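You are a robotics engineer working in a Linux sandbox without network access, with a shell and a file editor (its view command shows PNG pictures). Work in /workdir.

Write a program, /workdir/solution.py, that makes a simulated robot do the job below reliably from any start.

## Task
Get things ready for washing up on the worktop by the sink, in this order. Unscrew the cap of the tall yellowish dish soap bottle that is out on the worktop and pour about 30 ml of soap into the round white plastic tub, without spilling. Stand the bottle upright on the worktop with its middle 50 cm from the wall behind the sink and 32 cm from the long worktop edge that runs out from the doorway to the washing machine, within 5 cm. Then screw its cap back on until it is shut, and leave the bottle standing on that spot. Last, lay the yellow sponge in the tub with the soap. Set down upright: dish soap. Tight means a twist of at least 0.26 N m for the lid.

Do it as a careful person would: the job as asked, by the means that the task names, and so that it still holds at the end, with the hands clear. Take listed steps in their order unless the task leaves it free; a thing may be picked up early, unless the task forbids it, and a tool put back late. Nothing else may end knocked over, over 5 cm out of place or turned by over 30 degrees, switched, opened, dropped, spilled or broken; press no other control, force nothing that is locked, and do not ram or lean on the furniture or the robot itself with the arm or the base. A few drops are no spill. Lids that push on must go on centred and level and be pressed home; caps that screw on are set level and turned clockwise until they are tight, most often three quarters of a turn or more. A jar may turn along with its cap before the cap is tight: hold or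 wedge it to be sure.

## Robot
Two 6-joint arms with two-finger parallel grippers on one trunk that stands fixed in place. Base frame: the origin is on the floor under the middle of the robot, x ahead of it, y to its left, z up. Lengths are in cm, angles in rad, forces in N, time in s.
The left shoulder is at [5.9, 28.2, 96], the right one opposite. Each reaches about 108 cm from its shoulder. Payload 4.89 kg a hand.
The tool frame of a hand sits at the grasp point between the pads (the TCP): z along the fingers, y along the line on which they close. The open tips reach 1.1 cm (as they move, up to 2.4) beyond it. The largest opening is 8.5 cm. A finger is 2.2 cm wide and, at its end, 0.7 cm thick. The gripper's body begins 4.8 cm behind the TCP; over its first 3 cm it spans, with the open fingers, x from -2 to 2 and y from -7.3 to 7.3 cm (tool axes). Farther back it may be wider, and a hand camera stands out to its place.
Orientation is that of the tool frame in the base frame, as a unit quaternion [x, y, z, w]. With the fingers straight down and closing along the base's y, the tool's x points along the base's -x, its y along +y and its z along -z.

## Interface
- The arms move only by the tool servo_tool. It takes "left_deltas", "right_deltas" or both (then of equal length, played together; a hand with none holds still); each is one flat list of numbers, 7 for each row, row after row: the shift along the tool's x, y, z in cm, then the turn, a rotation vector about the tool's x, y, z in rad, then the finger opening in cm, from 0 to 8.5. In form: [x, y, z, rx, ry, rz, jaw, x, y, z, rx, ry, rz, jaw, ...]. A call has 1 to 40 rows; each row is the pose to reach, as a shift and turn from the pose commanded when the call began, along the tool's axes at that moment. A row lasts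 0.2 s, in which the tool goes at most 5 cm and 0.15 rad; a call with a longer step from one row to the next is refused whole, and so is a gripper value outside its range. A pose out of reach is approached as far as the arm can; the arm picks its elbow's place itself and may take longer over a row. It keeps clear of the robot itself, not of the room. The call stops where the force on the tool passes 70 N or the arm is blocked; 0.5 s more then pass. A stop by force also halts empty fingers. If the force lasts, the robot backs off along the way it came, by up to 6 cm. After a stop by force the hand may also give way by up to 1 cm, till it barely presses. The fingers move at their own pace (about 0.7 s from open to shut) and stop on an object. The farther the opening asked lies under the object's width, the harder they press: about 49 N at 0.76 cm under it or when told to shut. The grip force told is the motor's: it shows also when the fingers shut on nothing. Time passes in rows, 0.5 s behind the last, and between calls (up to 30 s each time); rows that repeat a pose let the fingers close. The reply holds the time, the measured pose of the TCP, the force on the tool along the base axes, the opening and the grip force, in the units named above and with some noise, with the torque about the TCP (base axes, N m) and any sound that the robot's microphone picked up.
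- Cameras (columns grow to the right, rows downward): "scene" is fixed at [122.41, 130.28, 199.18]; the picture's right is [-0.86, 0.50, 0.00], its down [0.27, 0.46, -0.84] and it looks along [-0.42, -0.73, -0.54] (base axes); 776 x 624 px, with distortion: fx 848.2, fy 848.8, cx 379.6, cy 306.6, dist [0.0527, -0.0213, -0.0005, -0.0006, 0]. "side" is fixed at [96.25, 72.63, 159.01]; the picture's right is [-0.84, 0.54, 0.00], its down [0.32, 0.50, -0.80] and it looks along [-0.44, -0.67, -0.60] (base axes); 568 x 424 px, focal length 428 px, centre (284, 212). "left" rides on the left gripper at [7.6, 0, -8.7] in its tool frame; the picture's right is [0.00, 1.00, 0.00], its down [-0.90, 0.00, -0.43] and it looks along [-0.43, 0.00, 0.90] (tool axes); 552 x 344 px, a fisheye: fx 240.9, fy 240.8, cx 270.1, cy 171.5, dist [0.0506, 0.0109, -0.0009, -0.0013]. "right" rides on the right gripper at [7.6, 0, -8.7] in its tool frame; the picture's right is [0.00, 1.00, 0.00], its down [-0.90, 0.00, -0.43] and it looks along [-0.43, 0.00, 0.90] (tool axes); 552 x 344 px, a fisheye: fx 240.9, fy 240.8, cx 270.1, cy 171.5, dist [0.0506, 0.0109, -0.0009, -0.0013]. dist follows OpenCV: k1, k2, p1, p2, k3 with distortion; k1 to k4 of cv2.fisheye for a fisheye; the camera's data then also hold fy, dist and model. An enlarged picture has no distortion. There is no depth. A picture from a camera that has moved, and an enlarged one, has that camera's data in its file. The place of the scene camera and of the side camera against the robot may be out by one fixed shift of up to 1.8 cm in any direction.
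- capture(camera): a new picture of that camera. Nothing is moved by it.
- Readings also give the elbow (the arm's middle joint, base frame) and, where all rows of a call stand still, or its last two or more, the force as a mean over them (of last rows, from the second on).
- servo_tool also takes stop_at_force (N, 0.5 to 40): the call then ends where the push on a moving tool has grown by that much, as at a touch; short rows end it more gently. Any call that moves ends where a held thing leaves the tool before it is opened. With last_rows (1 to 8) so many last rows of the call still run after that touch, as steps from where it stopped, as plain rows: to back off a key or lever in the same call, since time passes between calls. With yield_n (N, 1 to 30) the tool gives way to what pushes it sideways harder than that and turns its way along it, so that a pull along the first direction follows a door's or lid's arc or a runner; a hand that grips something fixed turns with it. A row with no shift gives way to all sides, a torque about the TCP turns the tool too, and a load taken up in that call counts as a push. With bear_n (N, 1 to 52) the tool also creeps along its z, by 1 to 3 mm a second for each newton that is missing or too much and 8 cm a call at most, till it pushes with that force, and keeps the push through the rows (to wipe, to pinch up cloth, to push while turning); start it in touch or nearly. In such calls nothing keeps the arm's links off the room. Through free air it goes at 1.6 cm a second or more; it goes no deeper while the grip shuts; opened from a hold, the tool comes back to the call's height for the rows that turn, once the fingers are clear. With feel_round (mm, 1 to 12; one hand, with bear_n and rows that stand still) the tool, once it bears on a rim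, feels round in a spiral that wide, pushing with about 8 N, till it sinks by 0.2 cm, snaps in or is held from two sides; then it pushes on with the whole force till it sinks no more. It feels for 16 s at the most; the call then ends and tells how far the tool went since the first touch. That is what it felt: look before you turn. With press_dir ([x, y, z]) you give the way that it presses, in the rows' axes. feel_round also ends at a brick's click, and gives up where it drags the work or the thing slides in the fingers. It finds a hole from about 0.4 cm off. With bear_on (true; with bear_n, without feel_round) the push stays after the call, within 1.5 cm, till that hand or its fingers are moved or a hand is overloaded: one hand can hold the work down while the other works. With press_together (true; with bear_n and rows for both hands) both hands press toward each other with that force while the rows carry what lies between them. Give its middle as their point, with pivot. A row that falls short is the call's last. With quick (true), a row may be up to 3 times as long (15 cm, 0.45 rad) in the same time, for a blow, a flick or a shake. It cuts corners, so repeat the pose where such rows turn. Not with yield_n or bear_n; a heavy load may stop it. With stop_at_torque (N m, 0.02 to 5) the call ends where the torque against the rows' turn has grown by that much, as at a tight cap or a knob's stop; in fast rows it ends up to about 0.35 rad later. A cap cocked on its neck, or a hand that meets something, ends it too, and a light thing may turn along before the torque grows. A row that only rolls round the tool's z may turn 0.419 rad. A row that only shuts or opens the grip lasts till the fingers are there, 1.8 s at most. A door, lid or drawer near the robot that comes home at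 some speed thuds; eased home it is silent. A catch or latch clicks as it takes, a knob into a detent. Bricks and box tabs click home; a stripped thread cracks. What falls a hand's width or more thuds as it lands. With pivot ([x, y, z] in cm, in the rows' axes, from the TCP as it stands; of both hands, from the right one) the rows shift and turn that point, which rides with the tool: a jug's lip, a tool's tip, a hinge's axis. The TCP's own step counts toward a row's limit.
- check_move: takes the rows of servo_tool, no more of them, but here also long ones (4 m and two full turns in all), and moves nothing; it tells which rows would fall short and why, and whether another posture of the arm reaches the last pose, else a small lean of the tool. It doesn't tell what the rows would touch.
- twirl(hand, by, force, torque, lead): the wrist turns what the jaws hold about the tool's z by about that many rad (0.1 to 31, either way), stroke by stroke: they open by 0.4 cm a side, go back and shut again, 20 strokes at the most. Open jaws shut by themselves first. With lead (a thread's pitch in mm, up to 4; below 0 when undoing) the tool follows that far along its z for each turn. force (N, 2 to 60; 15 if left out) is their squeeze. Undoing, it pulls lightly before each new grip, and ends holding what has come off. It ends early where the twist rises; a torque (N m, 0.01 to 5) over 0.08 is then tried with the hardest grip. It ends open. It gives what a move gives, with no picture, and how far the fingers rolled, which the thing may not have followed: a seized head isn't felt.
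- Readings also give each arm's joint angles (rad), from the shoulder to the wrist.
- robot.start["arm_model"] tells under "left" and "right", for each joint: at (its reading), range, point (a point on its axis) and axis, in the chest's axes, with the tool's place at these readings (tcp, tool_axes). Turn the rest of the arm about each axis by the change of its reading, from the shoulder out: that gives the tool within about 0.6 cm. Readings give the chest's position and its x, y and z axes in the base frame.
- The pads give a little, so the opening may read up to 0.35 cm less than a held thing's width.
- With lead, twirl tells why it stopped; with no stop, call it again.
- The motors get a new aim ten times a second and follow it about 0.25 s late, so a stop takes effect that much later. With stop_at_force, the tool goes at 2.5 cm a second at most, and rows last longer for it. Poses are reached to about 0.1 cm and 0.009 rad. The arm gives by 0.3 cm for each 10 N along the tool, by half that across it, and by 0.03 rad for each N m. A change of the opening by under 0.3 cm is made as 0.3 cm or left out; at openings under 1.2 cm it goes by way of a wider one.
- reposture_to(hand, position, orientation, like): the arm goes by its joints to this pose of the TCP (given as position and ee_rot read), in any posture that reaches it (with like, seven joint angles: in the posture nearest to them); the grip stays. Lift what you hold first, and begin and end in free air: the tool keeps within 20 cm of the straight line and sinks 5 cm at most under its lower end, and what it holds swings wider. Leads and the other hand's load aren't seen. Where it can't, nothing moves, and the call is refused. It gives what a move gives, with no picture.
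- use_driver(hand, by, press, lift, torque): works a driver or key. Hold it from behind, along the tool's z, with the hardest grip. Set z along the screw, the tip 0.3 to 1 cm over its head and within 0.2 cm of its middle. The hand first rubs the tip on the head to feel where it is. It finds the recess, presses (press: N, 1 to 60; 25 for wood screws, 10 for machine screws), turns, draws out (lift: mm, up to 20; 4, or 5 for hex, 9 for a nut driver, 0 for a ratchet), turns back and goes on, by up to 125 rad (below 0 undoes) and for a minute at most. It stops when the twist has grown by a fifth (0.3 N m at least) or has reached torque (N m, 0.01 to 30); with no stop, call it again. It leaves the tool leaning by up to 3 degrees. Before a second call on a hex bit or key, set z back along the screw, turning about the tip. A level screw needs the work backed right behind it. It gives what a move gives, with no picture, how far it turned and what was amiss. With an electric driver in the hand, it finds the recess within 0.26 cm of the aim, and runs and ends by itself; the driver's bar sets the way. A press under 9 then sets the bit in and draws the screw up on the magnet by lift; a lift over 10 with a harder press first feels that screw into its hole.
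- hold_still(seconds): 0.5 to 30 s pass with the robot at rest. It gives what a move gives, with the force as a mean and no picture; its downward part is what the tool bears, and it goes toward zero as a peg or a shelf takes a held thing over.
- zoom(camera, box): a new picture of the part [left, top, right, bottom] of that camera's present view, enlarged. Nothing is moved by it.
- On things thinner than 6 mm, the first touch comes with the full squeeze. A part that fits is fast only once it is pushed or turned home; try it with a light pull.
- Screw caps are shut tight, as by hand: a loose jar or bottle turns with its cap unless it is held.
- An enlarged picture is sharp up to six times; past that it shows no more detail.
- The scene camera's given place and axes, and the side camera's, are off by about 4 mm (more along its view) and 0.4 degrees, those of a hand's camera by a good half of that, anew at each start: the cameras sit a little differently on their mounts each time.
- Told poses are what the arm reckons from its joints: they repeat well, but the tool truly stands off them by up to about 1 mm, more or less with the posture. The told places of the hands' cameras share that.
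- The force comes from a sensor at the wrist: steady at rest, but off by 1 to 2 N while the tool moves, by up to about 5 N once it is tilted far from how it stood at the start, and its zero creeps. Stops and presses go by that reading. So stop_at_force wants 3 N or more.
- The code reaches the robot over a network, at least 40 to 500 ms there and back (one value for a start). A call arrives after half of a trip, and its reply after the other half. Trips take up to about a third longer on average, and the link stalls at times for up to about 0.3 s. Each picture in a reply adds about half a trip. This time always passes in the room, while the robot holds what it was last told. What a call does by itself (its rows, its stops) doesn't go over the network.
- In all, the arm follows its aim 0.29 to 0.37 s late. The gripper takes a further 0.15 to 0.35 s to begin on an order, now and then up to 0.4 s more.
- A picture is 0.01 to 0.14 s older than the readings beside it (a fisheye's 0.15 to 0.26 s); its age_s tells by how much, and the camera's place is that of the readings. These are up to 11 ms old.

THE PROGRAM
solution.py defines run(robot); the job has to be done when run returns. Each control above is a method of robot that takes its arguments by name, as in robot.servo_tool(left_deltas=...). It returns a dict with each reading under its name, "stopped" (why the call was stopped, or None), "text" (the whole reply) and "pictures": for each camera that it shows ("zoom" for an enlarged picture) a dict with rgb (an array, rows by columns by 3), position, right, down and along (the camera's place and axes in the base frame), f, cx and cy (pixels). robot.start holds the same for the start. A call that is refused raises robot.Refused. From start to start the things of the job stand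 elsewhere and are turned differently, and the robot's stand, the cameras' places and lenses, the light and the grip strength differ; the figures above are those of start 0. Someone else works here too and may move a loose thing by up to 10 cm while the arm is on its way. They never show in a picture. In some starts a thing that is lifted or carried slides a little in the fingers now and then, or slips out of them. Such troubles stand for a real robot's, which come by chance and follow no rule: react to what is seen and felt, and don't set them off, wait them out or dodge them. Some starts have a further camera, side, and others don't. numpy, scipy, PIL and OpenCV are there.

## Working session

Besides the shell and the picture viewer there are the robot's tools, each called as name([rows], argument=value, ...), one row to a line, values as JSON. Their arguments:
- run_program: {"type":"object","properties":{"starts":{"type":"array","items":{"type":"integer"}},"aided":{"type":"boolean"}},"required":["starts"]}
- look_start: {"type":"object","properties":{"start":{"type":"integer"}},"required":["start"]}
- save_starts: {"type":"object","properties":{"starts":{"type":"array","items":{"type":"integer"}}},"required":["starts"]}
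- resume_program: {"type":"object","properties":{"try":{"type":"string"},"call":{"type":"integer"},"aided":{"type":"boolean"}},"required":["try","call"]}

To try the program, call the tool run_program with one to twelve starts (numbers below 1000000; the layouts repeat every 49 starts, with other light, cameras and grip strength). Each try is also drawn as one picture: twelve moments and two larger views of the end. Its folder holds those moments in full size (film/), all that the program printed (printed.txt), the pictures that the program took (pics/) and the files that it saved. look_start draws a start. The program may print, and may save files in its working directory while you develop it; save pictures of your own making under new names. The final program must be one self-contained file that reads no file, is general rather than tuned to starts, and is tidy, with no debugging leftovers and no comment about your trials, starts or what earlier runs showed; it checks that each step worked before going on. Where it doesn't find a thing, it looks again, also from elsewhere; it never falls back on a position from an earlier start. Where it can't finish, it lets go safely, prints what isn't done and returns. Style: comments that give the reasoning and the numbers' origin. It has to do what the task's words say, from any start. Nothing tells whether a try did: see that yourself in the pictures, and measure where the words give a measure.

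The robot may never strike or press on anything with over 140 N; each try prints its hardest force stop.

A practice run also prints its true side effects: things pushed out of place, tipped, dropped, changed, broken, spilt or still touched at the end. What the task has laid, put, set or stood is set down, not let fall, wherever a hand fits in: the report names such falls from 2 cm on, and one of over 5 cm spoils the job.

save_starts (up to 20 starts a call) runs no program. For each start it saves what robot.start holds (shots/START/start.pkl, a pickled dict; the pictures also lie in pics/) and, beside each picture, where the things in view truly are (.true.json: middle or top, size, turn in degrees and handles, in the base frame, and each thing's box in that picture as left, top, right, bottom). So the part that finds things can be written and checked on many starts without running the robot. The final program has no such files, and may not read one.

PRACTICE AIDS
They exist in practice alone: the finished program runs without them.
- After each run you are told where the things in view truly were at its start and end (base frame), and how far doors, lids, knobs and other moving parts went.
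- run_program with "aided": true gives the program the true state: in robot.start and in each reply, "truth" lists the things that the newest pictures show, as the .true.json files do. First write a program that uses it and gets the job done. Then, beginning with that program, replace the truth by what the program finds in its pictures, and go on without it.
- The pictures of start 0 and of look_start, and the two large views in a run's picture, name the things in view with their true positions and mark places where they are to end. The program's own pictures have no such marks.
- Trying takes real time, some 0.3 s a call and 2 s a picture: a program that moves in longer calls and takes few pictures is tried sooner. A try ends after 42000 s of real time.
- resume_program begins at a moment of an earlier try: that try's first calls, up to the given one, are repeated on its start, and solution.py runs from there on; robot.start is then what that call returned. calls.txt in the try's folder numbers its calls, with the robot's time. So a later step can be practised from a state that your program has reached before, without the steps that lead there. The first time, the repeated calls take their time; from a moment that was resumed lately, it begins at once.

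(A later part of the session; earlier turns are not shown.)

```bash
cd /workdir && cat src/e_hands.py src/f_job.py
```

```text
# ---------------------------------------------------------------- moving the hands

OPEN = 8.5
ROOMY = 4.0     # cm of clearance beyond which more is no better
# Places to wait at, by hand and by whether its wrist is flipped: drawn back from the
# worktop, the door frame and each other.
REST = {("left", False): (np.array([30.0, 38.0, 128.0]), from_above(0, 0)),
        ("right", False): (np.array([30.0, -12.0, 125.0]), from_above(0, 0)),
        ("right", True): (np.array([38.0, -12.0, 112.0]), from_side(rad(35), rad(10)))}
# The right wrist is flipped where it is nearly straight, so that the hand sweeps little.
BEFORE_FLIP = (np.array([24.0, 9.0, 126.0]), turn(heading(0.5), rad(55)) @ from_above(0.5, 0))
AFTER_FLIP = (np.array([28.0, 12.0, 126.0]), from_side(rad(92), 0))


class Hand:
    """One arm: its readings, its moves and what it would pass on its way."""

    def __init__(self, job, name):
        self.job, self.name = job, name
        self.aim, self.jaw = self.pose, OPEN
        self.holds, self.load = None, ()        # the name of what it carries, and that as balls

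    def reading(self, what):
        return np.array(self.job.now[f"{self.name}_{what}"])

    @property
    def pose(self):
        return self.reading("position"), Rotation.from_quat(self.reading("ee_rot")).as_matrix()

    @property
    def flipped(self):
        return bool(self.reading("joint angles")[5] < 0)

    def play(self, poses, **limits):
        """Goes through the poses; returns why it was stopped, or None.

        Rows count from the commanded pose, which under load is not the measured one, so
        that is kept as self.aim.
        """
        for first in range(0, len(poses), 40):
            (place, axes), part = self.aim, poses[first:first + 40]
            rows = [[*(p - place) @ axes, *Rotation.from_matrix(axes.T @ a).as_rotvec(), self.jaw]
                    for p, a in part]
            stopped = self.job.call("servo_tool", **limits,
                                    **{f"{self.name}_deltas": np.ravel(rows).tolist()})
            self.aim = self.pose if stopped else part[-1]
            if self.holds and self.reading("grip_force") < 1:
                name, self.holds, self.load, self.aim = self.holds, None, (), self.pose
                raise (Trouble if name == "bottle" else Slipped)(f"the {name} slipped out")
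            if stopped:
                return stopped
        return None

    def move(self, pose, step=2.5, swing=0.1, **limits):
        return self.play(line(self.aim, pose, step, swing), **limits)

    def shift(self, by, step=2.5, **limits):
        return self.move(shifted(self.aim, by), step, **limits)

    def grip(self, jaw):
        """Sets the opening; returns the one reached."""
        self.jaw = jaw
        self.play([self.aim] * 2)
        return float(self.reading("gripper_width"))

    def release(self, jaw):
        self.holds, self.load = None, ()
        self.grip(jaw)

    def lower(self, by, force=3):
        """Goes down slowly until it meets something; tells whether it did."""
        return bool(self.shift(-by * UP, step=0.3, stop_at_force=force))

    def balls(self, poses, jaw=None, load=None, flipped=None):
        return arm_balls(self.name, poses, self.flipped if flipped is None else flipped,
                         self.jaw if jaw is None else jaw, self.load if load is None else load)

    def clearance(self, poses, skip=(), other=None, **state):
        """Least gap to the room and the other arm, up to ROOMY; far below 0 out of reach.

        The other arm is taken as it stands, unless its balls are given.
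        """
        balls, reached = self.balls(poses, **state)
        if not reached.all():
            return -100.0
        if other is None:
            partner = self.job.right if self is self.job.left else self.job.left
            other = partner.balls([partner.pose])[0]
        balls, other = balls.reshape(-1, 4), np.reshape(other, (-1, 4))
        between = cdist(balls[:, :3], other[:, :3]) - balls[:, 3:] - other[:, 3]
        return min(self.job.room.clearance(balls, skip), between.min(initial=ROOMY))

    def routes(self, start, goal):
        """Ways through free air, the plainest first: straight, over the top, round the side."""
        def raised(pose, z):
            return at(pose[0], max(z, pose[0][2])), pose[1]

        yield [start, goal]
        for z in (104, 112, 118, 126, 134):
            first, last = raised(start, z), raised(goal, z)
            yield [start, first, last, goal]
            yield [start, first, (last[0], start[1]), goal]
            yield [start, (first[0], goal[1]), last, goal]
        for z in (104, 112, 120):
            first, last = raised(start, z), raised(goal, z)
            way = line(first, last)
            middle, midway = way[len(way) // 2]
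            yield [start, (middle, midway), goal]       # where the start is too far out to rise
            for place in rings(middle, [(0, 8), (0, 16)], 8):
                for axes in (midway, start[1], goal[1]):
                    yield [start, raised(start, 104), (place, axes), goal]
            if not self.load:
                yield [start, first, REST[self.name, self.flipped], last, goal]

    def travel(self, goal, step=3.0):
        """Goes by the first route that keeps 2.5 cm, or as much as its ends do, from everything."""
        start = self.aim = self.pose
        leaving, options = self.clearance([start]), []
        enough = min(2.5, leaving, self.clearance([goal])) - 0.2
        for route in self.routes(start, goal):
            options.append((self.clearance(through(route)), route))
            if options[-1][0] > enough:
                break
        gap, route = max(options, key=lambda option: option[0])
        if gap < min(0.0, leaving - 0.2):
            raise Trouble(f"the {self.name} hand has no clear way")
        stopped = self.play(through(route, step=step))
        if stopped or np.linalg.norm(self.pose[0] - goal[0]) > 1.0:
            raise Trouble(f"the {self.name} hand did not get there: {stopped}")
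        self.aim = self.pose

    def rest(self):
        self.travel(REST[self.name, self.flipped])

    def change_wrist(self, flipped):
        """Flips the right wrist or turns it back."""
        start, goal = (BEFORE_FLIP, AFTER_FLIP) if flipped else (AFTER_FLIP, BEFORE_FLIP)
        self.travel(start)
        joints = posture(self.name, [goal], flipped)[0][0]
        self.job.call("reposture_to", hand=self.name, position=goal[0].tolist(),
                      orientation=Rotation.from_matrix(goal[1]).as_quat().tolist(),
                      like=np.insert(joints, 2, 0).tolist())
        self.aim = self.pose
        if self.flipped != flipped:
            raise Trouble("the wrist did not change its posture")

    def look(self, points=None):
        """The hand camera's picture, or an enlargement that holds these points."""
        if points is None:
            return View(self.job.robot.capture(camera=self.name)["pictures"][self.name])
        place, axes = self.pose
        wide = View({**self.job.lenses[self.name], "position": place + axes @ CAMERA,
                     **dict(zip(("right", "down", "along"), CAMERA_AXES @ axes.T))})
        pixels = wide.pixels(points)
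        low, high = pixels.min(axis=0), pixels.max(axis=0)
        half = np.clip((high - low).max() / 2 + 10, 25, wide.size[1] / 2)
        middle = np.clip((low + high) / 2, half, wide.size - half)
        box = np.r_[middle - half, middle + half].astype(int).tolist()
        return View(self.job.robot.zoom(camera=self.name, box=box)["pictures"]["zoom"])


def watching(point, azimuth, lean, distance):
    """The pose from which a hand's camera sees the point well clear of the fingers."""
    axes = from_above(azimuth, lean)
    return point - axes @ (CAMERA + distance * np.array([-0.17, 0.0, 0.985])), axes
# ---------------------------------------------------------------- the job

TRIES = 6
CAP_LEAN = rad(20)      # leaning, the hand reaches far enough to turn the cap at the goal
STROKE = rad(35)        # the cap is turned from this far on one side to as far on the other
RISE = 0.06             # cm that the thread of 3 mm pitch lifts the cap in such a stroke
CAP_OPEN, CAP_JAW = 6.5, 2.0    # over 0.76 cm under the width gives the full squeeze
BODY_JAW = 3.3
GRIP_Z = 102.3          # under the shoulder, where the hand's camera sees ring and soap
DIP = rad(8)            # lifts the wrist of the hand on the bottle over the tub's rim
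DOSE = 30.0             # ml, from the task
ML_PER_CM = 20.7        # the bottle's inner section
POUR_TILT = 104         # degrees; the bottle's cone then slopes a little toward the mouth
FLOW = 2.0              # ml that the neck lets through in a row of 0.2 s, at that tilt
LEAD_ROWS = 1.8         # tipping and raising the bottle pour as much as so many rows
TIGHT = 0.35            # N m: the task's 0.26 and a margin for the sensor's error
SPONGE_OPEN, SPONGE_JAW, PRESS_JAW = 6.7, 4.0, 2.0      # the sponge is squeezed with 4 to 7 N
SPONGE_LEANS = rad(np.arange(0, 51, 10))
RELEASE_Z = 94.7        # the sponge's middle where its corners come to rest on the tub's wall


def cap_grip(cap, azimuth, lean=CAP_LEAN):
    """The ends of the pads, 1.65 cm beyond the TCP, lie on the cap. Their lowest corner,
    2.25 cm beyond it and 1.1 aside, stays off the ring and off the worktop."""
    pose = backed((cap, from_above(azimuth, lean)), 1.65)
    lowest = pose[0][2] - 2.25 * np.cos(lean) - 1.1 * abs(np.sin(lean))
    return shifted(pose, max(0, WORKTOP + 0.15 - lowest) * UP)


def body_grip(place, azimuth):
    return at(place, GRIP_Z), from_side(azimuth, DIP)


def sponge_grip(middle, azimuth, lean):
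    """Only the finger tips pinch the sponge's top, since they could not open deep in the tub."""
    return backed((middle + (SPONGE[2] / 2 - 0.8) * UP, from_above(azimuth, lean)), 1.3)


def as_load(pose, balls):
    """Balls (middle, radius) in the room as a load of the hand at this pose."""
    return [(*(middle - pose[0]) @ pose[1], radius) for middle, radius in balls]


def best_of(options, what):
    """The choice in the best of the (clearance, cost, choice) options."""
    options = [option for option in options if option[0] > 0]
    if not options:
        raise Trouble(f"there is no room to {what}")
    return max(options, key=lambda option: option[0] - option[1])[2]


class Job:
    """The steps of the job, and what is known of the things."""

    def __init__(self, robot):
        self.robot, self.now, self.room = robot, robot.start, None
        self.lenses = robot.start["pictures"]
        self.left, self.right = Hand(self, "left"), Hand(self, "right")
        self.held = None        # the ring's middle and the bottle's axes, in the right tool's frame
        self.poured = 0.0

    def call(self, control, **arguments):
        self.now = getattr(self.robot, control)(**arguments)
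        return self.now["stopped"]

    # ------------------------------------------------------------ looking

    def survey(self):
        """Finds the worktop, readies the arms and finds the things."""
        def views():
            for camera in ("right", "left", "side", "scene"):
                if camera in self.lenses:
                    yield View(self.lenses[camera])
            for by in ([-5, 0, 0], [0, 8, 0]):
                self.right.shift(np.array(by))
                yield self.right.look()

        corner = next(filter(None, map(find_corner, views())), None)
        if corner is None:
            raise Trouble("the worktop's corner is not in sight")
        self.room = Room(*corner)
        self.left.rest()
        self.right.change_wrist(flipped=True)
        self.right.rest()
        self.search("bottle", "tub", "sponge")

    def note(self, name, view):
        """Looks for the thing in this view and keeps its place; tells whether it was there."""
        found = FINDERS[name](view, self.room)
        if found:
            self.room.things[name], self.room.turns[name] = found
        return bool(found)

    def confirm(self, name, hand):
        """Takes a close look where the thing was last seen; tells whether it is about there."""
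        (foot, _), (head, top) = HULLS[name][0], HULLS[name][-1]
        place = at(self.room.things[name], 0)
        return self.note(name, hand.look(rings(place, [(WORKTOP, foot + 1), (top, head + 0.5)])))

    def spot(self, name, hand):
        """Finds the thing from where the hand is, in the whole picture if it was moved."""
        if name in self.room.things and self.confirm(name, hand):
            return True
        return self.note(name, hand.look()) and self.confirm(name, hand)

    def search(self, *names):
        """Looks for the things from one place after another with the left hand's camera."""
        room = self.room
        for u, v, azimuth, lean, distance in ((22, 58, 0, 22, 56), (24, 35, -45, 30, 45),
                                              (18, 82, 0, 25, 50), (30, 48, -20, 25, 45),
                                              (28, 66, -60, 25, 45), (14, 18, -85, 35, 40)):
            pose = watching(room.place(u, v), room.angle + rad(azimuth), rad(lean), distance)
            if self.left.clearance([pose]) > 1:
                self.left.travel(pose)
                view = self.left.look()
                names = [name for name in names
                         if not (self.note(name, view) and self.confirm(name, self.left))]
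                if not names:
                    return
        raise Trouble(f"the {names[0]} is not in sight")

    def hover(self, name, hand, grip):
        """Brings the hand 6 cm before its grip on the thing, and follows if that is moved.

        grip gives the hand's pose for the thing's place.
        """
        things = self.room.things
        for _ in range(TRIES):
            place = things[name]
            hand.travel(backed(grip(place), 6))
            if not self.spot(name, hand):
                self.search(name)
            elif apart(things[name], place) < 1.5:
                return
        raise Trouble(f"the {name} does not stay in its place")

    def take_cap(self, name, grip):
        """From hovering, grips the cap, alone or on the bottle; tells whether that worked."""
        left, things = self.left, self.room.things
        place = things[name]
        met = left.move(grip(place), step=1.0, stop_at_force=10)
        if not met and self.confirm(name, left) and apart(things[name], place) < 0.8:
            left.move(grip(things[name]))
            if 2.8 < left.grip(CAP_JAW) < 3.5:
                return True
            left.grip(CAP_OPEN)
        left.move(backed(left.aim, 6))
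        return False

    # ------------------------------------------------------------ opening the bottle

    def station_clearance(self, place, azimuth):
        """The least gap while the right hand holds the bottle there and the left turns the cap."""
        hold, middle = body_grip(place, azimuth), bearing(BASE["left"], place)
        ways = [backed(hold, by) for by in (0, 6, 12)] + [shifted(hold, 3 * UP)]
        strokes = [cap_grip(at(place, CAP_Z + height), middle + off)
                   for off, height in ((-STROKE, 0), (0, 0), (STROKE, 0), (STROKE, 3), (0, 5))]
        holder = self.right.balls([hold], BODY_JAW, ())[0]
        return min(self.right.clearance(ways, ["bottle"], other=[], jaw=OPEN, load=()),
                   self.left.clearance(strokes, ["bottle"], other=holder, jaw=5, load=()))

    def passing(self, place):
        """The least gap beside the bottle on a straight way to this place."""
        way = np.linspace(at(self.room.things["bottle"], 96), at(place, 96), 12)[3:]
        return self.room.clearance(np.c_[way, np.full(len(way), BODY[0])], ["bottle"])

    def plan_carry(self):
        """Where the left hand should take the bottle, and by how much it should turn it, so
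        that the right can hold it by its narrow sides."""
        room, cap = self.room, self.room.things["bottle"]
        places = [cap] + [room.place(u, v, CAP_Z) for u in (9, 15, 21) for v in range(62, 84, 5)]
        options = []
        for place in places:
            if apart(place, room.goal) < 10:     # the goal is for after the pouring
                continue
            passing = self.passing(place) + 1
            for off in rad(np.arange(-40, 21, 10)):
                azimuth = bearing(BASE["right"], place) + off
                by = wrap(azimuth - room.turns["bottle"], np.pi)
                before = (bearing(BASE["left"], cap) + bearing(BASE["left"], place) - by) / 2
                grips = [cap_grip(cap, before), cap_grip(place, before + by)]
                gap = min(passing, self.station_clearance(place, azimuth),
                          self.left.clearance(line(*grips, 6, 0.4) + grips, ["bottle"]))
                cost = 0.02 * apart(place, cap) + 0.2 * abs(by) + 0.5 * abs(off + rad(10))
                options.append((gap, cost, (before, before + by, place)))
        return best_of(options, "open the bottle")

    def carry_by_cap(self, before, after, place):
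        """Takes the shut bottle to the place, just clear of the worktop, and lets go of it.
        Meanwhile the hand turns from one azimuth to the other."""
        left, things, lift = self.left, self.room.things, 1.5 * UP
        seen = things["bottle"]
        self.hover("bottle", left, lambda cap: cap_grip(cap, before))
        if apart(things["bottle"], seen) < 1.5 and self.take_cap("bottle", lambda cap: cap_grip(cap, before)):
            if not (left.shift(lift, step=0.8) or left.move(cap_grip(place + lift, after), 1.6, 0.08)):
                left.lower(2.1)
            things["bottle"] = at(backed(left.pose, -1.65)[0], CAP_Z)
            left.grip(CAP_OPEN)
            left.move(backed(left.aim, 6))

    def hold_bottle(self):
        """Has the right hand hold the standing bottle, which the left first puts right for it."""
        left, right, room = self.left, self.right, self.room
        left.jaw = CAP_OPEN
        for _ in range(TRIES):
            self.hover("bottle", left, lambda cap: cap_grip(cap, bearing(BASE["left"], cap)))
            self.spot("tub", left)
            cap, toward = room.things["bottle"], bearing(BASE["right"], room.things["bottle"])
            azimuth = toward + wrap(room.turns["bottle"] - toward, np.pi)
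            if (self.station_clearance(cap, azimuth) < 2 or abs(azimuth - toward) > rad(50)
                    or apart(cap, room.goal) < 9):
                self.carry_by_cap(*self.plan_carry())
                continue
            hold = body_grip(cap, azimuth)
            right.travel(backed(hold, 12))
            for pose in (backed(hold, 12), hold):
                right.move(pose, step=2)
                if not self.confirm("bottle", left) or apart(room.things["bottle"], cap) > 1:
                    break
            else:
                if self.grip_bottle(cap, azimuth):
                    return
            right.move(backed(hold, 12))
            right.rest()
        raise Trouble("the bottle could not be gripped")

    def grip_bottle(self, place, azimuth):
        """Shuts the right hand on the bottle that stands there; tells whether that worked."""
        right = self.right
        if not 4.0 < right.grip(BODY_JAW) < 4.6:
            right.grip(OPEN)
            return False
        tcp, tool = right.pose
        self.held = (at(place, RING_Z) - tcp) @ tool, tool.T @ turn(UP, azimuth)
        right.holds = "bottle"
        right.load = as_load(right.pose, [(at(place, WORKTOP + height), radius) for height, radius
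                                          in ((4.5, 3.6), (9, 3.6), (13, 3.6), (17, 2.6), (20.5, 1.8))])
        return True

    def regrip_cap(self, cap, azimuth):
        """Lets go of the cap and takes it anew; returns its middle, corrected by feel.

        Fingers that close off the cap's middle are pushed toward it: the two arms give by
        0.03 cm a newton together.
        """
        left = self.left
        left.release(4.6)
        left.move(cap_grip(cap, azimuth), swing=0.14)
        free = left.reading("force")
        if not 2.8 < left.grip(CAP_JAW) < 3.5:
            raise Trouble("the cap is not between the fingers")
        across = left.aim[1][:, 1]
        return cap + np.clip(0.03 * (left.reading("force") - free) @ across, -0.2, 0.2) * across

    def loosen(self, cap):
        """Turns the gripped cap back, stroke by stroke, and lifts it off."""
        left, middle = self.left, bearing(BASE["left"], self.room.things["bottle"])
        for stroke in range(14):
            cap = self.regrip_cap(cap, middle - STROKE) + RISE * UP
            left.move(cap_grip(cap, middle + STROKE))
            if stroke >= 2:
                # A cap that is off rises freely; 5 N is twice the bottle's weight.
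                if not left.shift(0.8 * UP, step=0.25, stop_at_force=5):
                    self.lift_cap(3)
                    return
                left.move(cap_grip(cap, middle + STROKE))
        raise Trouble("the cap does not come off")

    def unscrew(self):
        """Takes the cap off while the right hand holds the bottle, and lays it aside."""
        def grip(cap):
            return cap_grip(cap, bearing(BASE["left"], cap) - STROKE)

        self.hold_bottle()
        for _ in range(TRIES):
            self.hover("bottle", self.left, grip)
            if self.take_cap("bottle", grip):
                break
        else:
            raise Trouble("the cap could not be gripped")
        try:
            self.loosen(self.room.things["bottle"])
            self.put_cap_down(CAP_LEAN)
        except Slipped:
            self.recover_cap()
```

```bash
cd /workdir && cat src/g_cap.py src/h_pour.py
```

```text
    # ------------------------------------------------------------ the loose cap

    def lift_cap(self, by):
        self.room.things.pop("cap", None)
        self.left.holds, self.left.load = "cap", [(0, 0, 1.65, 1.8)]
        self.left.shift(by * UP, step=1.0)

    def cap_room(self, place, azimuth, lean):
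        """The least gap for the open left hand at a cap on the worktop."""
        grip = cap_grip(place, azimuth, lean)
        return self.left.clearance([grip, backed(grip, 6)], ["cap"], jaw=CAP_OPEN, load=())

    def suits_cap(self, place):
        """Whether the cap may wait there: well in from the edge, and out of the way of the
        arm that is to hold the bottle at the goal."""
        u, v, _ = self.room.local(place)
        return u > 7 and v > GOAL[1] + 14

    def put_cap_down(self, lean):
        """Lays the cap on the nearest free place, with the hand leaning so, and looks at it."""
        left, room = self.left, self.room
        options = []
        for place in (room.place(u, v, WORKTOP + 1) for u in range(10, 33, 4) for v in range(67, 100, 4)):
            for off in rad([0] if lean == CAP_LEAN else np.arange(-180, 180, 30)):
                azimuth = bearing(BASE["left"], place) + off
                cost = 0.1 * apart(place, left.pose[0]) + 0.05 * apart(place, room.goal)
                options.append((self.cap_room(place, azimuth, lean), cost, (place, azimuth)))
        place, azimuth = best_of(options, "lay the cap down")
        left.travel(cap_grip(place + 2 * UP, azimuth, lean), step=2)
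        left.lower(2.8)
        left.release(CAP_OPEN)
        room.things["cap"] = place
        left.move(backed(left.aim, 6))
        if not self.spot("cap", left):
            self.search("cap")

    def plan_cap_grip(self):
        """The azimuth and the lean for taking the cap as it lies, and the lean for laying it
        down so that it comes nearer to lying with its closed end up.

        A cap on its back is turned onto its side. From there, it tips over by itself once it
        is turned by more than 27 degrees.
        """
        place, closed = self.room.things["cap"], self.room.turns["cap"]
        toward = bearing(BASE["left"], place)
        around = toward + rad(np.arange(-180, 180, 15))
        if closed[2] > 0.5:
            grips = [(azimuth, 20, 20) for azimuth in around]
        elif closed[2] < -0.5:
            grips = [(azimuth, *leans) for azimuth in around for leans in ((35, -50), (-45, 40))]
        else:
            azimuth = bearing([0, 0], closed)
            grips = [(azimuth + side, lean, lean + by) for side, by in ((0, 50), (np.pi, -50))
                     for lean in range(-40, 41, 10) if -50 <= lean + by <= 40]
        return best_of([(self.cap_room(place, azimuth, rad(lean)),
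                         0.3 * abs(wrap(azimuth - toward)) + 0.01 * abs(then),
                         (azimuth, rad(lean), rad(then))) for azimuth, lean, then in grips],
                       "take the cap")

    def pick_cap(self):
        """Takes the cap from the worktop; returns whether it lay upright, and the lean for
        laying it down again."""
        def grip(place):
            return cap_grip(place, *self.plan_cap_grip()[:2])

        self.left.jaw = CAP_OPEN
        for _ in range(TRIES):
            self.hover("cap", self.left, grip)
            upright, (azimuth, lean, then) = self.room.turns["cap"][2] > 0.5, self.plan_cap_grip()
            self.left.travel(backed(cap_grip(self.room.things["cap"], azimuth, lean), 6))
            if self.take_cap("cap", lambda place: cap_grip(place, azimuth, lean)):
                self.lift_cap(3)
                return upright, then
        raise Trouble("the cap could not be picked up")

    def reach_cap(self):
        """Finds the fallen cap, and takes the bottle away if that or its arm is in the way."""
        room = self.room
        for last in (False, False, True):
            try:
                if not self.spot("cap", self.left):
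                    self.search("cap")
                self.plan_cap_grip()
                return
            except Trouble:
                if last:
                    raise
            away = room.things.get("cap", room.things["bottle"])
            self.stand_bottle([(place, 10 / (apart(place, away) + 1))
                               for place in self.bottle_places()])

    def recover_cap(self):
        """Has the fallen cap lie upright on a free place."""
        room = self.room
        for _ in range(TRIES):
            with suppress(Slipped):
                self.left.grip(CAP_OPEN)
                self.reach_cap()
                if room.turns["cap"][2] > 0.5 and self.suits_cap(room.things["cap"]):
                    return
                self.put_cap_down(self.pick_cap()[1])
        raise Trouble("the cap could not be laid upright")
    # ------------------------------------------------------------ pouring

    def bottle_pose(self):
        tcp, tool = self.right.pose
        return tcp + tool @ self.held[0], tool @ self.held[1]

    def holding(self, ring, axes):
        """The right hand's pose that puts the bottle's ring there and its axes so."""
        tool = axes @ self.held[1].T
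        return ring - tool @ self.held[0], tool

    def see_bottle(self):
        """Looks how the upright bottle sits in the right hand, in which it may have slid."""
        right = self.right
        for radius in (2.3, 4.5, 2.3, 2.3):
            ring = self.bottle_pose()[0]
            found = find_round(right.look(rings(ring, [(-radius, radius), (radius / 2, radius)])), RING, ring)
            if found:
                tcp, tool = right.pose
                self.held = (found[0] - tcp) @ tool, tool.T @ found[1] @ turn(UP, bearing([0, 0], tool[:, 2]))
                if np.linalg.norm(found[0] - ring) < 1:
                    return
        raise Trouble("the bottle's neck is not in sight")

    def gauge(self):
        """How many ml the upright bottle lacks, counted from its ring; None if it can't be read.

        The soap's edge shows badly against some backgrounds, so the hand turns for another look.
        """
        for by in rad([0, 12, -24]):
            pose = turned(self.right.aim, self.right.aim[0], turn(UP, by))
            if by and self.right.clearance([pose]) > 0:
                self.right.move(pose)
            self.call("hold_still", seconds=1)       # for the soap to settle
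            self.see_bottle()
            ring, axes = self.bottle_pose()
            view = self.right.look(rings(ring + 3 * axes[:, 0], [(-8, 1.3), (-16, 1.3)]))
            depth = find_soap(view, ring, axes[:, 2])
            if depth:
                return depth * ML_PER_CM
        return None

    def lift_bottle(self):
        """Takes the bottle off the worktop, drawing it in so that the arm keeps its reach."""
        self.room.things.pop("bottle", None)
        self.right.shift(1.5 * UP, step=0.8)
        inward = shifted(backed(self.right.aim, 4), 2 * UP)
        if self.right.clearance([inward]) > 0.5:
            self.right.move(inward, step=1.5)

    def tipped(self, target, azimuth, tilt):
        """The pose with the bottle beside a target in the tub, tipped toward it about the fingers.

        The bottle's foot stays 1.3 cm higher than the rim, wherever the tub may be. Pouring,
        the mouth is 4 cm over the rim and 1 cm short of the target, for the stream's arc.
        """
        tilt = rad(tilt)
        axes = turn(heading(azimuth), tilt) @ turn(UP, azimuth)
        z = TUB_RIM_Z + max(6.5, 1.3 + (GRIP_Z - WORKTOP) * np.cos(tilt) + BODY[1] * np.sin(tilt))
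        grip = at(target, z) + 10.7 * heading(azimuth + np.pi / 2)
        return self.holding(grip + (RING_Z - GRIP_Z) * axes[:, 2], axes)

    def peeping(self, target, azimuth):
        """Poses from upright to 60 degrees, at which no soap runs yet. The hand is drawn back,
        which keeps it in reach and gives its camera a view of the tub."""
        return [self.tipped(target - 5 * heading(azimuth), azimuth, tilt)
                for tilt in (0, 3, *range(9, 58, 8), 60)]

    def plan_pour(self):
        """The target in the tub, its middle if that is in easy reach, and the hand's azimuth."""
        tub = self.room.things["tub"]
        toward = bearing(BASE["right"], tub)
        options = []
        for short in (0, 2):
            for off in rad(np.arange(-60, 61, 4)):
                aim = tub - short * heading(toward), toward + off
                poses = [self.tipped(*aim, tilt) for tilt in (60, 75, 90, POUR_TILT + 4)]
                options.append((self.right.clearance(poses + self.peeping(*aim)[::3], ["tub"]),
                                abs(off) + 0.6 * short, aim))
        return best_of(options, "pour")

    def dip(self, aim, rows):
        """Pours for so many rows of 0.2 s, if the tub is in its place; tells whether it was."""
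        right, things = self.right, self.room.things
        way, tub = self.peeping(*aim), things["tub"]
        right.move(way[0])
        stopped = right.play(way)
        seen = not stopped and self.note("tub", right.look())
        in_place = seen and apart(things["tub"], tub) < 1.5
        if in_place:
            things["tub"] = tub         # the look from above was the better one
            tilts = [63, *np.linspace(68, POUR_TILT, 6)]
            tilts += [POUR_TILT] * rows + tilts[-2::-1] + [60, 60]
            stopped = right.play(line(way[-1], self.tipped(*aim, 60), step=2)
                                 + [self.tipped(*aim, tilt) for tilt in tilts])
        right.play(line(right.aim, way[-1], step=2) + way[::-1])
        if stopped:
            raise Trouble(f"the pouring was stopped: {stopped}")
        if not seen:
            self.search("tub")
            self.left.rest()
        return in_place

    def pour(self):
        """Pours in short dips, and reads between them how far the soap has sunk in all.

        Soap that clings to the bottle's wall makes the level read too low by up to 8 ml, so
        a reading counts only as far as the neck can have let that much through.
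        """
        self.left.rest()
        self.lift_bottle()
        empty_at_first = None
        for _ in range(2 * TRIES):
            aim = self.plan_pour()
            self.right.travel(self.peeping(*aim)[0], step=2)
            if not (empty_at_first or self.poured):
                empty_at_first = self.gauge()
            rows = max(1, round(min(DOSE - self.poured, 0.6 * DOSE) / FLOW - LEAD_ROWS))
            if not self.dip(aim, rows):
                continue
            empty, expected = self.gauge(), FLOW * (rows + LEAD_ROWS)
            gone = empty - empty_at_first - self.poured if empty and empty_at_first else expected
            self.poured += np.clip(gone, 0.4 * expected, expected + 1.5)
            if self.poured > DOSE - 2.8:        # the shortest dip would overshoot by more
                return
        raise Trouble(f"only {self.poured:.0f} ml were poured")

    # ------------------------------------------------------------ standing the bottle

    def stand_bottle(self, places):
        """Stands the held bottle on the best of the (place, cost) pairs, lets go of it and
        takes hold of it anew."""
        right, room = self.right, self.room
        if "bottle" in room.things:
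            self.lift_bottle()
        for _ in range(TRIES):
            options = []
            for place, cost in places:
                beside = room.clearance(np.r_[at(place, 95), BODY[0]])
                for off in rad(np.arange(-40, 21, 10)):
                    azimuth = bearing(BASE["right"], place) + off
                    options.append((min(2 * beside, self.station_clearance(place, azimuth)),
                                    cost + 0.5 * abs(off + rad(10)), (place, azimuth)))
            place, azimuth = best_of(options, "stand the bottle")

            def over(height):
                return self.holding(at(place, RING_Z + height), turn(UP, azimuth))

            self.left.rest()
            right.travel(over(3), step=2)
            self.see_bottle()
            right.move(over(2.5))
            if right.lower(3.5) and abs(self.bottle_pose()[0][2] - RING_Z) < 1:
                break
            right.move(over(3))         # something has come to lie there
            self.search(*room.things)
        else:
            raise Trouble("the bottle could not be stood down")
        room.things["bottle"] = at(place, CAP_Z)
        right.release(OPEN)
        right.move(body_grip(place, azimuth))
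        if not self.grip_bottle(place, azimuth):
            raise Trouble("the bottle does not stand between the fingers")

    def bottle_places(self):
        return [self.room.place(u, v) for u in (10, 18, 26) for v in range(36, 86, 8)]

    def goal_places(self):
        """The goal itself, else up to 3 cm beside it, which leaves 2 cm for errors; with costs."""
        goal = self.room.goal
        return [(place, apart(place, goal)) for place in (goal, *rings(goal, [(0, 1.5), (0, 3)], 8))]

    def stand_at_goal(self):
        self.stand_bottle(self.goal_places())
```

```bash
cd /workdir && cat src/i_shut.py src/j_sponge.py src/k_end.py
```

```text
    # ------------------------------------------------------------ shutting the bottle

    def centre_cap(self):
        """Brings the held cap level and centred over the neck; returns its middle, or None.

        Cap and ring are measured in the same picture, so the camera's own error drops out.
        """
        left, ring = self.left, at(self.room.things["bottle"], RING_Z)
        in_hand = np.array([0.0, 0.0, 1.65])
        for _ in range(TRIES):
            cap = left.pose[0] + left.pose[1] @ in_hand
            view = left.look(np.vstack([rings(ring, [(-0.3, 2.0)]), rings(cap, [(1, 1.9)])]))
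            seen_ring, seen_cap = find_round(view, RING, ring), find_round(view, CAP, cap)
            if not (seen_ring and seen_cap):
                left.shift(0.4 * UP)
                continue
            (ring, neck), (cap, axes) = seen_ring, seen_cap
            in_hand = (cap - left.pose[0]) @ left.pose[1]
            off = ring + (cap[2] - ring[2]) * (neck[:, 2] + UP) / 2 - cap
            tilt = np.cross(axes[:, 2], UP)
            tilt *= np.linalg.norm(tilt) > rad(2.5)      # less is within the fit's error
            if np.linalg.norm(off[:2]) < 0.08 and not tilt.any():
                return cap, cap[2] - ring[2]
            left.move(shifted(turned(left.aim, cap, turn(tilt, 1)), at(off, 0)))
        return None

    def seat_cap(self):
        """Sets the held cap onto the neck; returns its middle, or None if it didn't go on."""
        left, place = self.left, self.room.things["bottle"]
        middle = bearing(BASE["left"], place)
        left.travel(cap_grip(at(place, CAP_Z + 4.5), middle), step=2)
        left.move(cap_grip(at(place, CAP_Z + 3), middle + STROKE))
        for _ in range(3):
            centred = self.centre_cap()
            if not centred:
                break
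            (cap, height), start = centred, left.pose
            # Over the ring, the cap's middle is 1.55 cm on the thread and 2.6 on the lip.
            left.shift((2.9 - height) * UP, step=0.8)
            met = left.lower(2.0, force=4)
            sunk = start[0][2] - left.pose[0][2]
            if met and height - sunk < 2.0:
                return cap - sunk * UP
            left.move(start, step=0.8)
        left.shift(1.5 * UP)
        return None

    def tighten(self, cap):
        """Turns the seated cap clockwise until it is tight; tells whether it got so.

        That takes about three quarters of a turn. A cap that jams much sooner is cocked, one
        that never does has missed the thread: either is taken off again.
        """
        left, middle = self.left, bearing(BASE["left"], self.room.things["bottle"])
        angle = 0.0
        for stroke in range(8):
            if stroke:
                cap = self.regrip_cap(cap, middle + STROKE)
            start = left.aim
            # Slow rows, so that the twist grows little more while the stop takes effect.
            stopped = left.play([shifted(turned(start, cap, turn(UP, -2 * STROKE * share)), -RISE * share * UP)
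                                 for share in np.linspace(0, 1, 31)[1:]], stop_at_torque=TIGHT)
            angle += Rotation.from_matrix(start[1].T @ left.pose[1]).magnitude()
            cap = cap - RISE * UP
            if stopped:
                if "torque" in stopped and angle > rad(200):
                    return True
                break
        self.loosen(cap)
        return False

    def shut(self):
        """Fetches the cap and screws it on while the right hand holds the bottle."""
        left, room = self.left, self.room
        for _ in range(TRIES):
            try:
                if apart(room.things["bottle"], room.goal) > 3.5:
                    self.stand_at_goal()
                upright, lean = self.pick_cap()
                cap = self.seat_cap() if upright else None
                if cap is not None and self.tighten(cap):
                    break
                self.put_cap_down(lean)         # for a fresh grip
            except Slipped:
                self.recover_cap()
        else:
            raise Trouble("the cap could not be screwed on")
        self.let_go()
        self.keep_bottle()

    def keep_bottle(self):
        """Looks that the shut bottle stands at the goal, and carries it back if it was moved."""
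        room = self.room
        for _ in range(TRIES):
            self.search("bottle", "tub")
            cap = room.things["bottle"]
            if apart(cap, room.goal) < 3.8:
                return
            place = best_of([(self.passing(place), cost, at(place, CAP_Z))
                             for place, cost in self.goal_places()], "put the bottle back")
            self.left.jaw = CAP_OPEN
            self.carry_by_cap(bearing(BASE["left"], cap), bearing(BASE["left"], place), place)
        raise Trouble("the bottle does not stay on its spot")
    # ------------------------------------------------------------ the sponge

    def sponge_room(self, hand, name, azimuth, lean):
        """The least gap for the hand that takes the sponge, or that lets go of it in the tub."""
        place = self.room.things[name]
        grip = sponge_grip(place if name == "sponge" else at(place, RELEASE_Z), azimuth, lean)
        poses = [grip, backed(grip, 6), shifted(grip, 6 * UP)]
        if name == "tub":       # also high up for a look, and over its far side for pressing
            poses += [shifted(grip, 9 * UP), shifted(grip, 5 * UP + 3 * heading(bearing(BASE[hand.name], place)))]
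        return hand.clearance(poses, [name], load=(), jaw=OPEN if name == "sponge" else SPONGE_OPEN)

    def tub_options(self, hand, leans, azimuth):
        """Options of (azimuth, lean) for the hand in the tub; better the less it leans and turns."""
        around = bearing(BASE[hand.name], self.room.things["tub"]) + rad(np.arange(-90, 91, 15))
        return [(self.sponge_room(hand, "tub", other, lean), 2 * lean + 0.3 * abs(wrap(other - azimuth)),
                 (other, lean)) for lean in leans for other in around]

    def plan_sponge(self, hand):
        """The azimuth and the lean for taking the sponge by its long sides."""
        options = []
        for azimuth in self.room.turns["sponge"] + rad([0, 180]):
            for lean in SPONGE_LEANS:
                taking = self.sponge_room(hand, "sponge", azimuth, lean)
                if taking > 0:
                    options += [(min(taking, gap), cost, (azimuth, lean))
                                for gap, cost, _ in self.tub_options(hand, [lean], azimuth)]
        return best_of(options, "move the sponge")

    def hand_for_sponge(self):
        """The left hand, which is the farther from the door frame, unless it can't reach."""
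        try:
            self.plan_sponge(self.left)
        except Trouble:
            self.left.rest()
            if self.right.flipped:
                self.right.change_wrist(flipped=False)
            return self.right
        self.right.rest()
        return self.left

    def pick_sponge(self, hand):
        """Takes the sponge; returns the hand's azimuth and lean."""
        things = self.room.things
        hand.jaw = OPEN
        for _ in range(TRIES):
            self.hover("sponge", hand, lambda middle: sponge_grip(middle, *self.plan_sponge(hand)))
            middle, (azimuth, lean) = things["sponge"], self.plan_sponge(hand)
            grip = sponge_grip(middle, azimuth, lean)
            hand.travel(backed(grip, 6))
            if not hand.move(grip, step=1.0, stop_at_force=6):
                hand.grip(SPONGE_JAW)
                if hand.reading("grip_force") < 1.5:        # on its edge, it is that much narrower
                    hand.grip(SPONGE_JAW - SPONGE[1] + SPONGE[2])
                if hand.reading("grip_force") > 1.5:
                    del things["sponge"]
                    hand.holds = "sponge"
                    hand.load = as_load(hand.pose, [(middle + along * heading(azimuth), 2.7)
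                                                    for along in (0, -2.5, 2.5)])
                    hand.shift(2.5 * UP, step=1.0)
                    return azimuth, lean
                hand.grip(OPEN)
            hand.move(backed(hand.aim, 6))
        raise Trouble("the sponge could not be picked up")

    def hover_over_tub(self, hand, plan):
        """Brings the hand straight over the tub, where its camera sees past fingers and sponge."""
        self.hover("tub", hand, lambda tub: backed(sponge_grip(at(tub, RELEASE_Z + 9), *plan()), -6))

    def put_sponge(self, hand, taken, lean):
        """Lowers the sponge into the tub, level and centred, for it only just fits."""
        def plan():
            return best_of(self.tub_options(hand, [lean], taken), "lay the sponge in the tub")

        self.hover_over_tub(hand, plan)
        (tcp, tool), tub = hand.pose, self.room.things["tub"]
        azimuth, middle = bearing(tool[:, 0], [0, 0]), tcp + tool @ hand.load[0][:3]
        middle, sag = find_held_sponge(hand.look(), middle, azimuth) or (middle, 0)
        level = turn(heading(azimuth - np.pi / 2), np.clip(sag, -0.2, 0.2))
        hand.move(shifted(turned(hand.aim, middle, level), at(tub, TUB_RIM_Z + 2.5) - middle), step=1.5)
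        self.room.turns["sponge"] = azimuth
        hand.lower(hand.aim[0][2] - sponge_grip(at(tub, RELEASE_Z), azimuth, lean)[0][2], force=8)
        # The rim leaves the fingers little room, and a finger that brushes the sponge rolls it.
        hand.release(SPONGE_OPEN)
        hand.shift(0.7 * UP, step=0.4)
        hand.grip(SPONGE_OPEN + 0.8)
        hand.shift(5 * UP, step=1.0)

    def settle_sponge(self, hand):
        """Presses the sponge down, whose corners catch on the tub's sloping wall; tells whether
        it then lies within the tub."""
        def plan():
            return best_of(self.tub_options(hand, SPONGE_LEANS, length), "reach into the tub")

        length = self.room.turns["sponge"]
        ends = [length, length + np.pi]
        hand.grip(PRESS_JAW)
        for _ in range(4):
            self.hover_over_tub(hand, plan)
            view, tub, (azimuth, lean) = hand.look(), self.room.things["tub"], plan()
            # Where the sponge seems to lie at the height of the rim: all within it, if it is down.
            seen = [view.on_level(patch, TUB_RIM_Z) - tub for patch in yellow_patches(view)]
            seen = [points for points in seen if np.linalg.norm(points.mean(axis=0)) < TUB_RIM]
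            if not seen or len(seen[0]) < 300:
                return False
            outside = seen[0][np.linalg.norm(seen[0], axis=1) > TUB_RIM + 0.2]
            if not ends and len(outside) < 20:
                return True
            for end in ends or [bearing([0, 0], outside.mean(axis=0))]:
                # Leaning fingers pass the rim 3 cm above their tips, and need 2.2 cm to it.
                spot, slant = 2.6 * heading(end), 3 * np.tan(lean) * heading(azimuth)
                spot = slant + (spot - slant) * min(1, 3.3 / np.linalg.norm(spot - slant))
                above = backed((tub + spot + 2.5 * UP, from_above(azimuth, lean)), 2.3)
                hand.move(above)
                hand.lower(6.0, force=8)
                hand.move(above, step=1.0)
            ends = []
        return False

    def lay_sponge(self):
        for _ in range(TRIES):
            self.search("sponge", "tub")
            hand = self.hand_for_sponge()
            try:
                self.put_sponge(hand, *self.pick_sponge(hand))
            except Slipped:             # it may have fallen into the tub or beside it
                hand.shift(3 * UP)
            settled = self.settle_sponge(hand)
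            hand.rest()
            if settled:
                return
        raise Trouble("the sponge does not stay in the tub")
    # ------------------------------------------------------------ ending

    def let_go(self):
        """Opens the hands and draws them back from the standing bottle."""
        left, right = self.left, self.right
        if left.jaw < CAP_OPEN:
            left.release(CAP_OPEN)
            left.move(backed(left.aim, 6))
        if right.jaw < OPEN:
            right.release(OPEN)
            right.move(backed(right.aim, 12))
        right.rest()

    def give_up(self):
        """Sets down what the hands hold, as well as that still goes, and lets go."""
        room, failures = self.room, (Trouble, self.robot.Refused)
        with suppress(*failures):
            if self.left.holds == "cap":
                self.put_cap_down(CAP_LEAN)
        with suppress(*failures):
            if self.right.holds == "bottle" and "bottle" not in room.things:
                self.stand_bottle(self.goal_places() + [(place, 4) for place in self.bottle_places()])
        for hand in (self.left, self.right):
            with suppress(*failures):
                if hand.holds and hand.holds not in room.things:
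                    hand.lower(hand.pose[0][2] - WORKTOP)
        with suppress(*failures):
            self.let_go()
            self.left.rest()

    def finish(self):
        self.keep_bottle()
        self.left.rest()


def run(robot):
    job = Job(robot)
    steps = [("find the things", job.survey),
             ("unscrew the cap", job.unscrew),
             ("pour 30 ml of soap", job.pour),
             ("stand the bottle on its spot", job.stand_at_goal),
             ("screw the cap on", job.shut),
             ("lay the sponge in the tub", job.lay_sponge),
             ("check the bottle's spot", job.finish)]
    for number, (_, step) in enumerate(steps):
        try:
            step()
        except (Trouble, robot.Refused) as trouble:
            if job.room:
                job.give_up()
            print(f"Stopped, since {trouble}. Not done:", ", ".join(name for name, _ in steps[number:]))
            return
    print(f"Done, with {job.poured:.0f} ml poured.")
```

```bash
cd /workdir && cat dev/make.py dev/h_log.py dev/h_all.py dev/h_resume.py dev/x_recover.py dev/summ.py dev/mk.sh; ls; ls tries 2>/dev/null | tail -30
```

```text
"""python3 dev/make.py [hookfile]: joins src parts to solution.py; with a hook file, a dev build"""
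import glob, sys
s='\n\n'.join(open(f).read().rstrip('\n')+'\n' for f in sorted(glob.glob('/workdir/src/?_*.py')))
for h in sys.argv[1:]: s+='\n\n'+open(h).read()
open('/workdir/solution.py','w').write(s)
# ======== dev only ========
import pickle, time
np.set_printoptions(precision=2,suppress=True,linewidth=200)
TR={};LOG=open('log.txt','w')
def log(*a): print(*a,file=LOG,flush=True)
def say(*a): print(*a);log(*a)
class Proxy:
    def __init__(s,robot):
        s.r=robot;s.start=robot.start;s.Refused=robot.Refused;s.n=0;s.t=0;s.views=[];s.see(robot.start,'start',{})
    def see(s,r,name,k):
        s.t=r.get('time',s.t)
        for t in r.get('truth',[]):
            o=TR.get(t['name']);TR[t['name']]=t
            if o and t['name'] in('food tub','sponge','dish soap','lid') and 'centre' in t and np.linalg.norm(np.array(t['centre'])-o['centre'])>.6: log(f'   ~{t["name"]} now',t['centre'],t.get('yaw'),t.get('tilt'))
        if r.get('pictures') and name!='start':
            s.views.append((s.n,name,{k:TR[k] for k in('food tub','sponge','dish soap','lid') if k in TR}))
        if name in('capture','zoom','start'): return
        ex=[l for l in r['text'].split('\n') if l and not l.startswith(('left_','right_','chest','time','left joints','right joints'))]
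        log(f'   #{s.n} {s.t:.1f}',*[f"|{h[0]} {r[h+'_position']} F{r[h+'_force']} T{r[h+'_torque']} w{r[h+'_gripper_width']} g{r[h+'_grip_force']}" for h in('left','right') if h+'_deltas' in k or name!='servo_tool' or r.get('stopped')],[e[:260] for e in ex] or '')
    def __getattr__(s,name):
        def f(**k):
            r=getattr(s.r,name)(**k);s.n+=1;s.see(r,name,k);return r
        return f
NAMES={'bottle':'dish soap','tub':'food tub','sponge':'sponge','cap':'lid'}
_note=Job.note
def note(s,name,view):
    ok=_note(s,name,view);t=TR.get(NAMES[name])
    log(f'   #{s.robot.n} note',name,*(('err',s.room.things[name]-t['centre']) if t and ok else ()),*((s.room.things[name],np.round(s.room.turns[name],2)) if ok else ['NOT FOUND']));return ok
Job.note=note
def wrapf(name):
    f=globals()[name]
    def g(*a,**k):
        r=f(*a,**k);log('     ',name,'->',*((r[0],np.degrees(r[1][:2,2]).round(1)) if name=='find_round' and r else [r]));return r
    globals()[name]=g
wrapf('find_round');wrapf('find_held_sponge');wrapf('find_soap')
def wrapm(cls,name):
    f=getattr(cls,name)
    def g(s,*a,**k):
        try: r=f(s,*a,**k)
        except Trouble as e: log(f'#{s.robot.n} {s.robot.t:.0f}s {name} !!',e);raise
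        log(f'#{s.robot.n} {s.robot.t:.0f}s {name} ->',r);return r
    setattr(cls,name,g)
for n in vars(Job).copy():
    if n not in 'call note confirm spot station_clearance cap_room suits_cap bottle_pose holding tipped peeping plan_cap_grip plan_sponge sponge_room tub_options passing goal_places bottle_places __init__'.split() and callable(getattr(Job,n)): wrapm(Job,n)
def lid():
    l=TR.get('lid',{});b=TR.get('dish soap',{});log('   lid',l.get('centre'),l.get('yaw'),l.get('tilt'),'bottle',b.get('centre'),b.get('yaw'),b.get('tilt'))
def finish(p): pickle.dump(p.views,open('views.pkl','wb'))
_run=run
def run(robot):
    P=Proxy(robot)
    try: _run(P);lid()
    finally: finish(P)
def resumed(robot, cap=False, bottle=False):
    """a Job at a resumed moment, with the room from the truth"""
    P=Proxy(robot);st=dict(robot.start);st['pictures']={}
    for c in('scene','left','right'): st['pictures'].update(P.capture(camera=c)['pictures'])
    P.start=st;j=Job(P)
    j.room=room=Room(at(TR['sink side worktop']['top'],0)-[26,41,0],0.)
    room.things={'bottle':at(TR['dish soap']['centre'],CAP_Z),'tub':at(TR['food tub']['centre'],97),'sponge':np.array(TR['sponge']['centre'])}
    room.turns={'bottle':rad(TR['dish soap']['yaw']),'tub':UP,'sponge':rad(90),'cap':UP}
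    if 'lid' in TR and TR['lid']['centre'][2]<93: room.things['cap']=np.array(TR['lid']['centre'])
    for h in(j.left,j.right):
        h.jaw=float(min(8.5,h.reading('gripper_width')))
        if h.reading('grip_force')>20: h.jaw=CAP_JAW if h is j.left else BODY_JAW
    if j.right.jaw==BODY_JAW:
        r=j.right;tcp,tool=r.pose;place=room.things['bottle'];az=bearing([0,0],tool[:,2])
        j.held=(at(place,RING_Z)-tcp)@tool,tool.T@turn(UP,az);r.holds='bottle'
        r.load=as_load(r.pose,[(at(place,WORKTOP+h),q) for h,q in((4.5,3.6),(9,3.6),(13,3.6),(17,2.6),(20.5,1.8))])
    return P,j
def run(robot):
    P,j=resumed(robot);left=j.left;room=j.room
    def tumble(grips):
        place=room.things['cap']
        az,lean,then=best_of([(j.cap_room(place,a,rad(l)),.3*abs(wrap(a-bearing(BASE['left'],place))),(a,rad(l),rad(t))) for a,l,t in grips],'x')
        left.travel(backed(cap_grip(place,az,lean),6));left.move(cap_grip(place,az,lean),step=1,stop_at_force=10)
        left.grip(CAP_JAW);j.lift_cap(3);j.put_cap_down(then);lid()
        return np.cross(left.pose[1][:,1],UP)
    def state(tag):
        P.capture(camera='left');l=TR['lid'];say(tag,P.n,round(P.t),room.local(np.array(l['centre'])),l['tilt'])
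    try:
        left.jaw=CAP_OPEN
        h=tumble([(a,35,-50) for a in rad(np.arange(-180,180,15))]);az=bearing([0,0],h)
        tumble([(az,35,-45),(az+np.pi,-40,40)]);state('tumbled')
        j.recover_cap();state('recovered')
        b=room.things['bottle']
        for d,z,moving in((8,116,0),(12,108,1),(5,116,1),(0.7,115.5,0)):
            j.pick_cap();c=room.things['bottle']
            p=at(c,z)+d*heading(rad(70));left.travel(cap_grip(p,bearing(BASE['left'],p)),step=2)
            left.holds,left.load=None,();left.jaw=4.0
            if moving: left.shift(6*heading(rad(70))-2*UP,step=2)
            else: left.grip(4.0)
            P.hold_still(seconds=1);state('dropped')
            j.recover_cap();state('recovered')
    except Trouble as e: say('TROUBLE',e)
    finally: finish(P)
"""summary of dev runs: python3 dev/summ.py 027"""
import sys,glob,re,os
for d in sorted(glob.glob('/workdir/runs/*')):
    run=os.path.basename(d)
    if not any(run.startswith(a) for a in sys.argv[1:]): continue
    L=open(d+'/log.txt').read()
    soap=[float(x) for x in re.findall(r'find_soap -> ([\d.]+)',L)]
    print('==',run,'ml',[round((s-soap[0])*20.7,1) for s in soap],'seat tries',L.count('centre_cap ->'),'carries',L.count('carry_by_cap ->'),'NF',re.findall(r'#(\d+) note (\w+) NOT',L),'None',re.findall(r'(find_\w+) -> None',L),'tight',re.findall(r'tighten -> (\w+)',L),'settle',re.findall(r'settle_sponge -> (\w+)',L))
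    for l in L.split('\n'):
        if '!!' in l or 'take_cap -> False' in l or 'grip_bottle -> False' in l or 'dip -> False' in l or re.search('thud|crack|sound|left the tool',l): print('    ',re.sub(r'\|[lr] .*\[["\']','',l)[:170])
cd /workdir; export OMP_NUM_THREADS=1; python3 dev/mock.py 0 40 2 $@ > /tmp/m0.txt 2>&1 & python3 dev/mock.py 1 40 2 $@ > /tmp/m1.txt 2>&1; wait; sort -n /tmp/m0.txt /tmp/m1.txt
__pycache__
dev
pics
runs
shots
solution.py
src
start0
```

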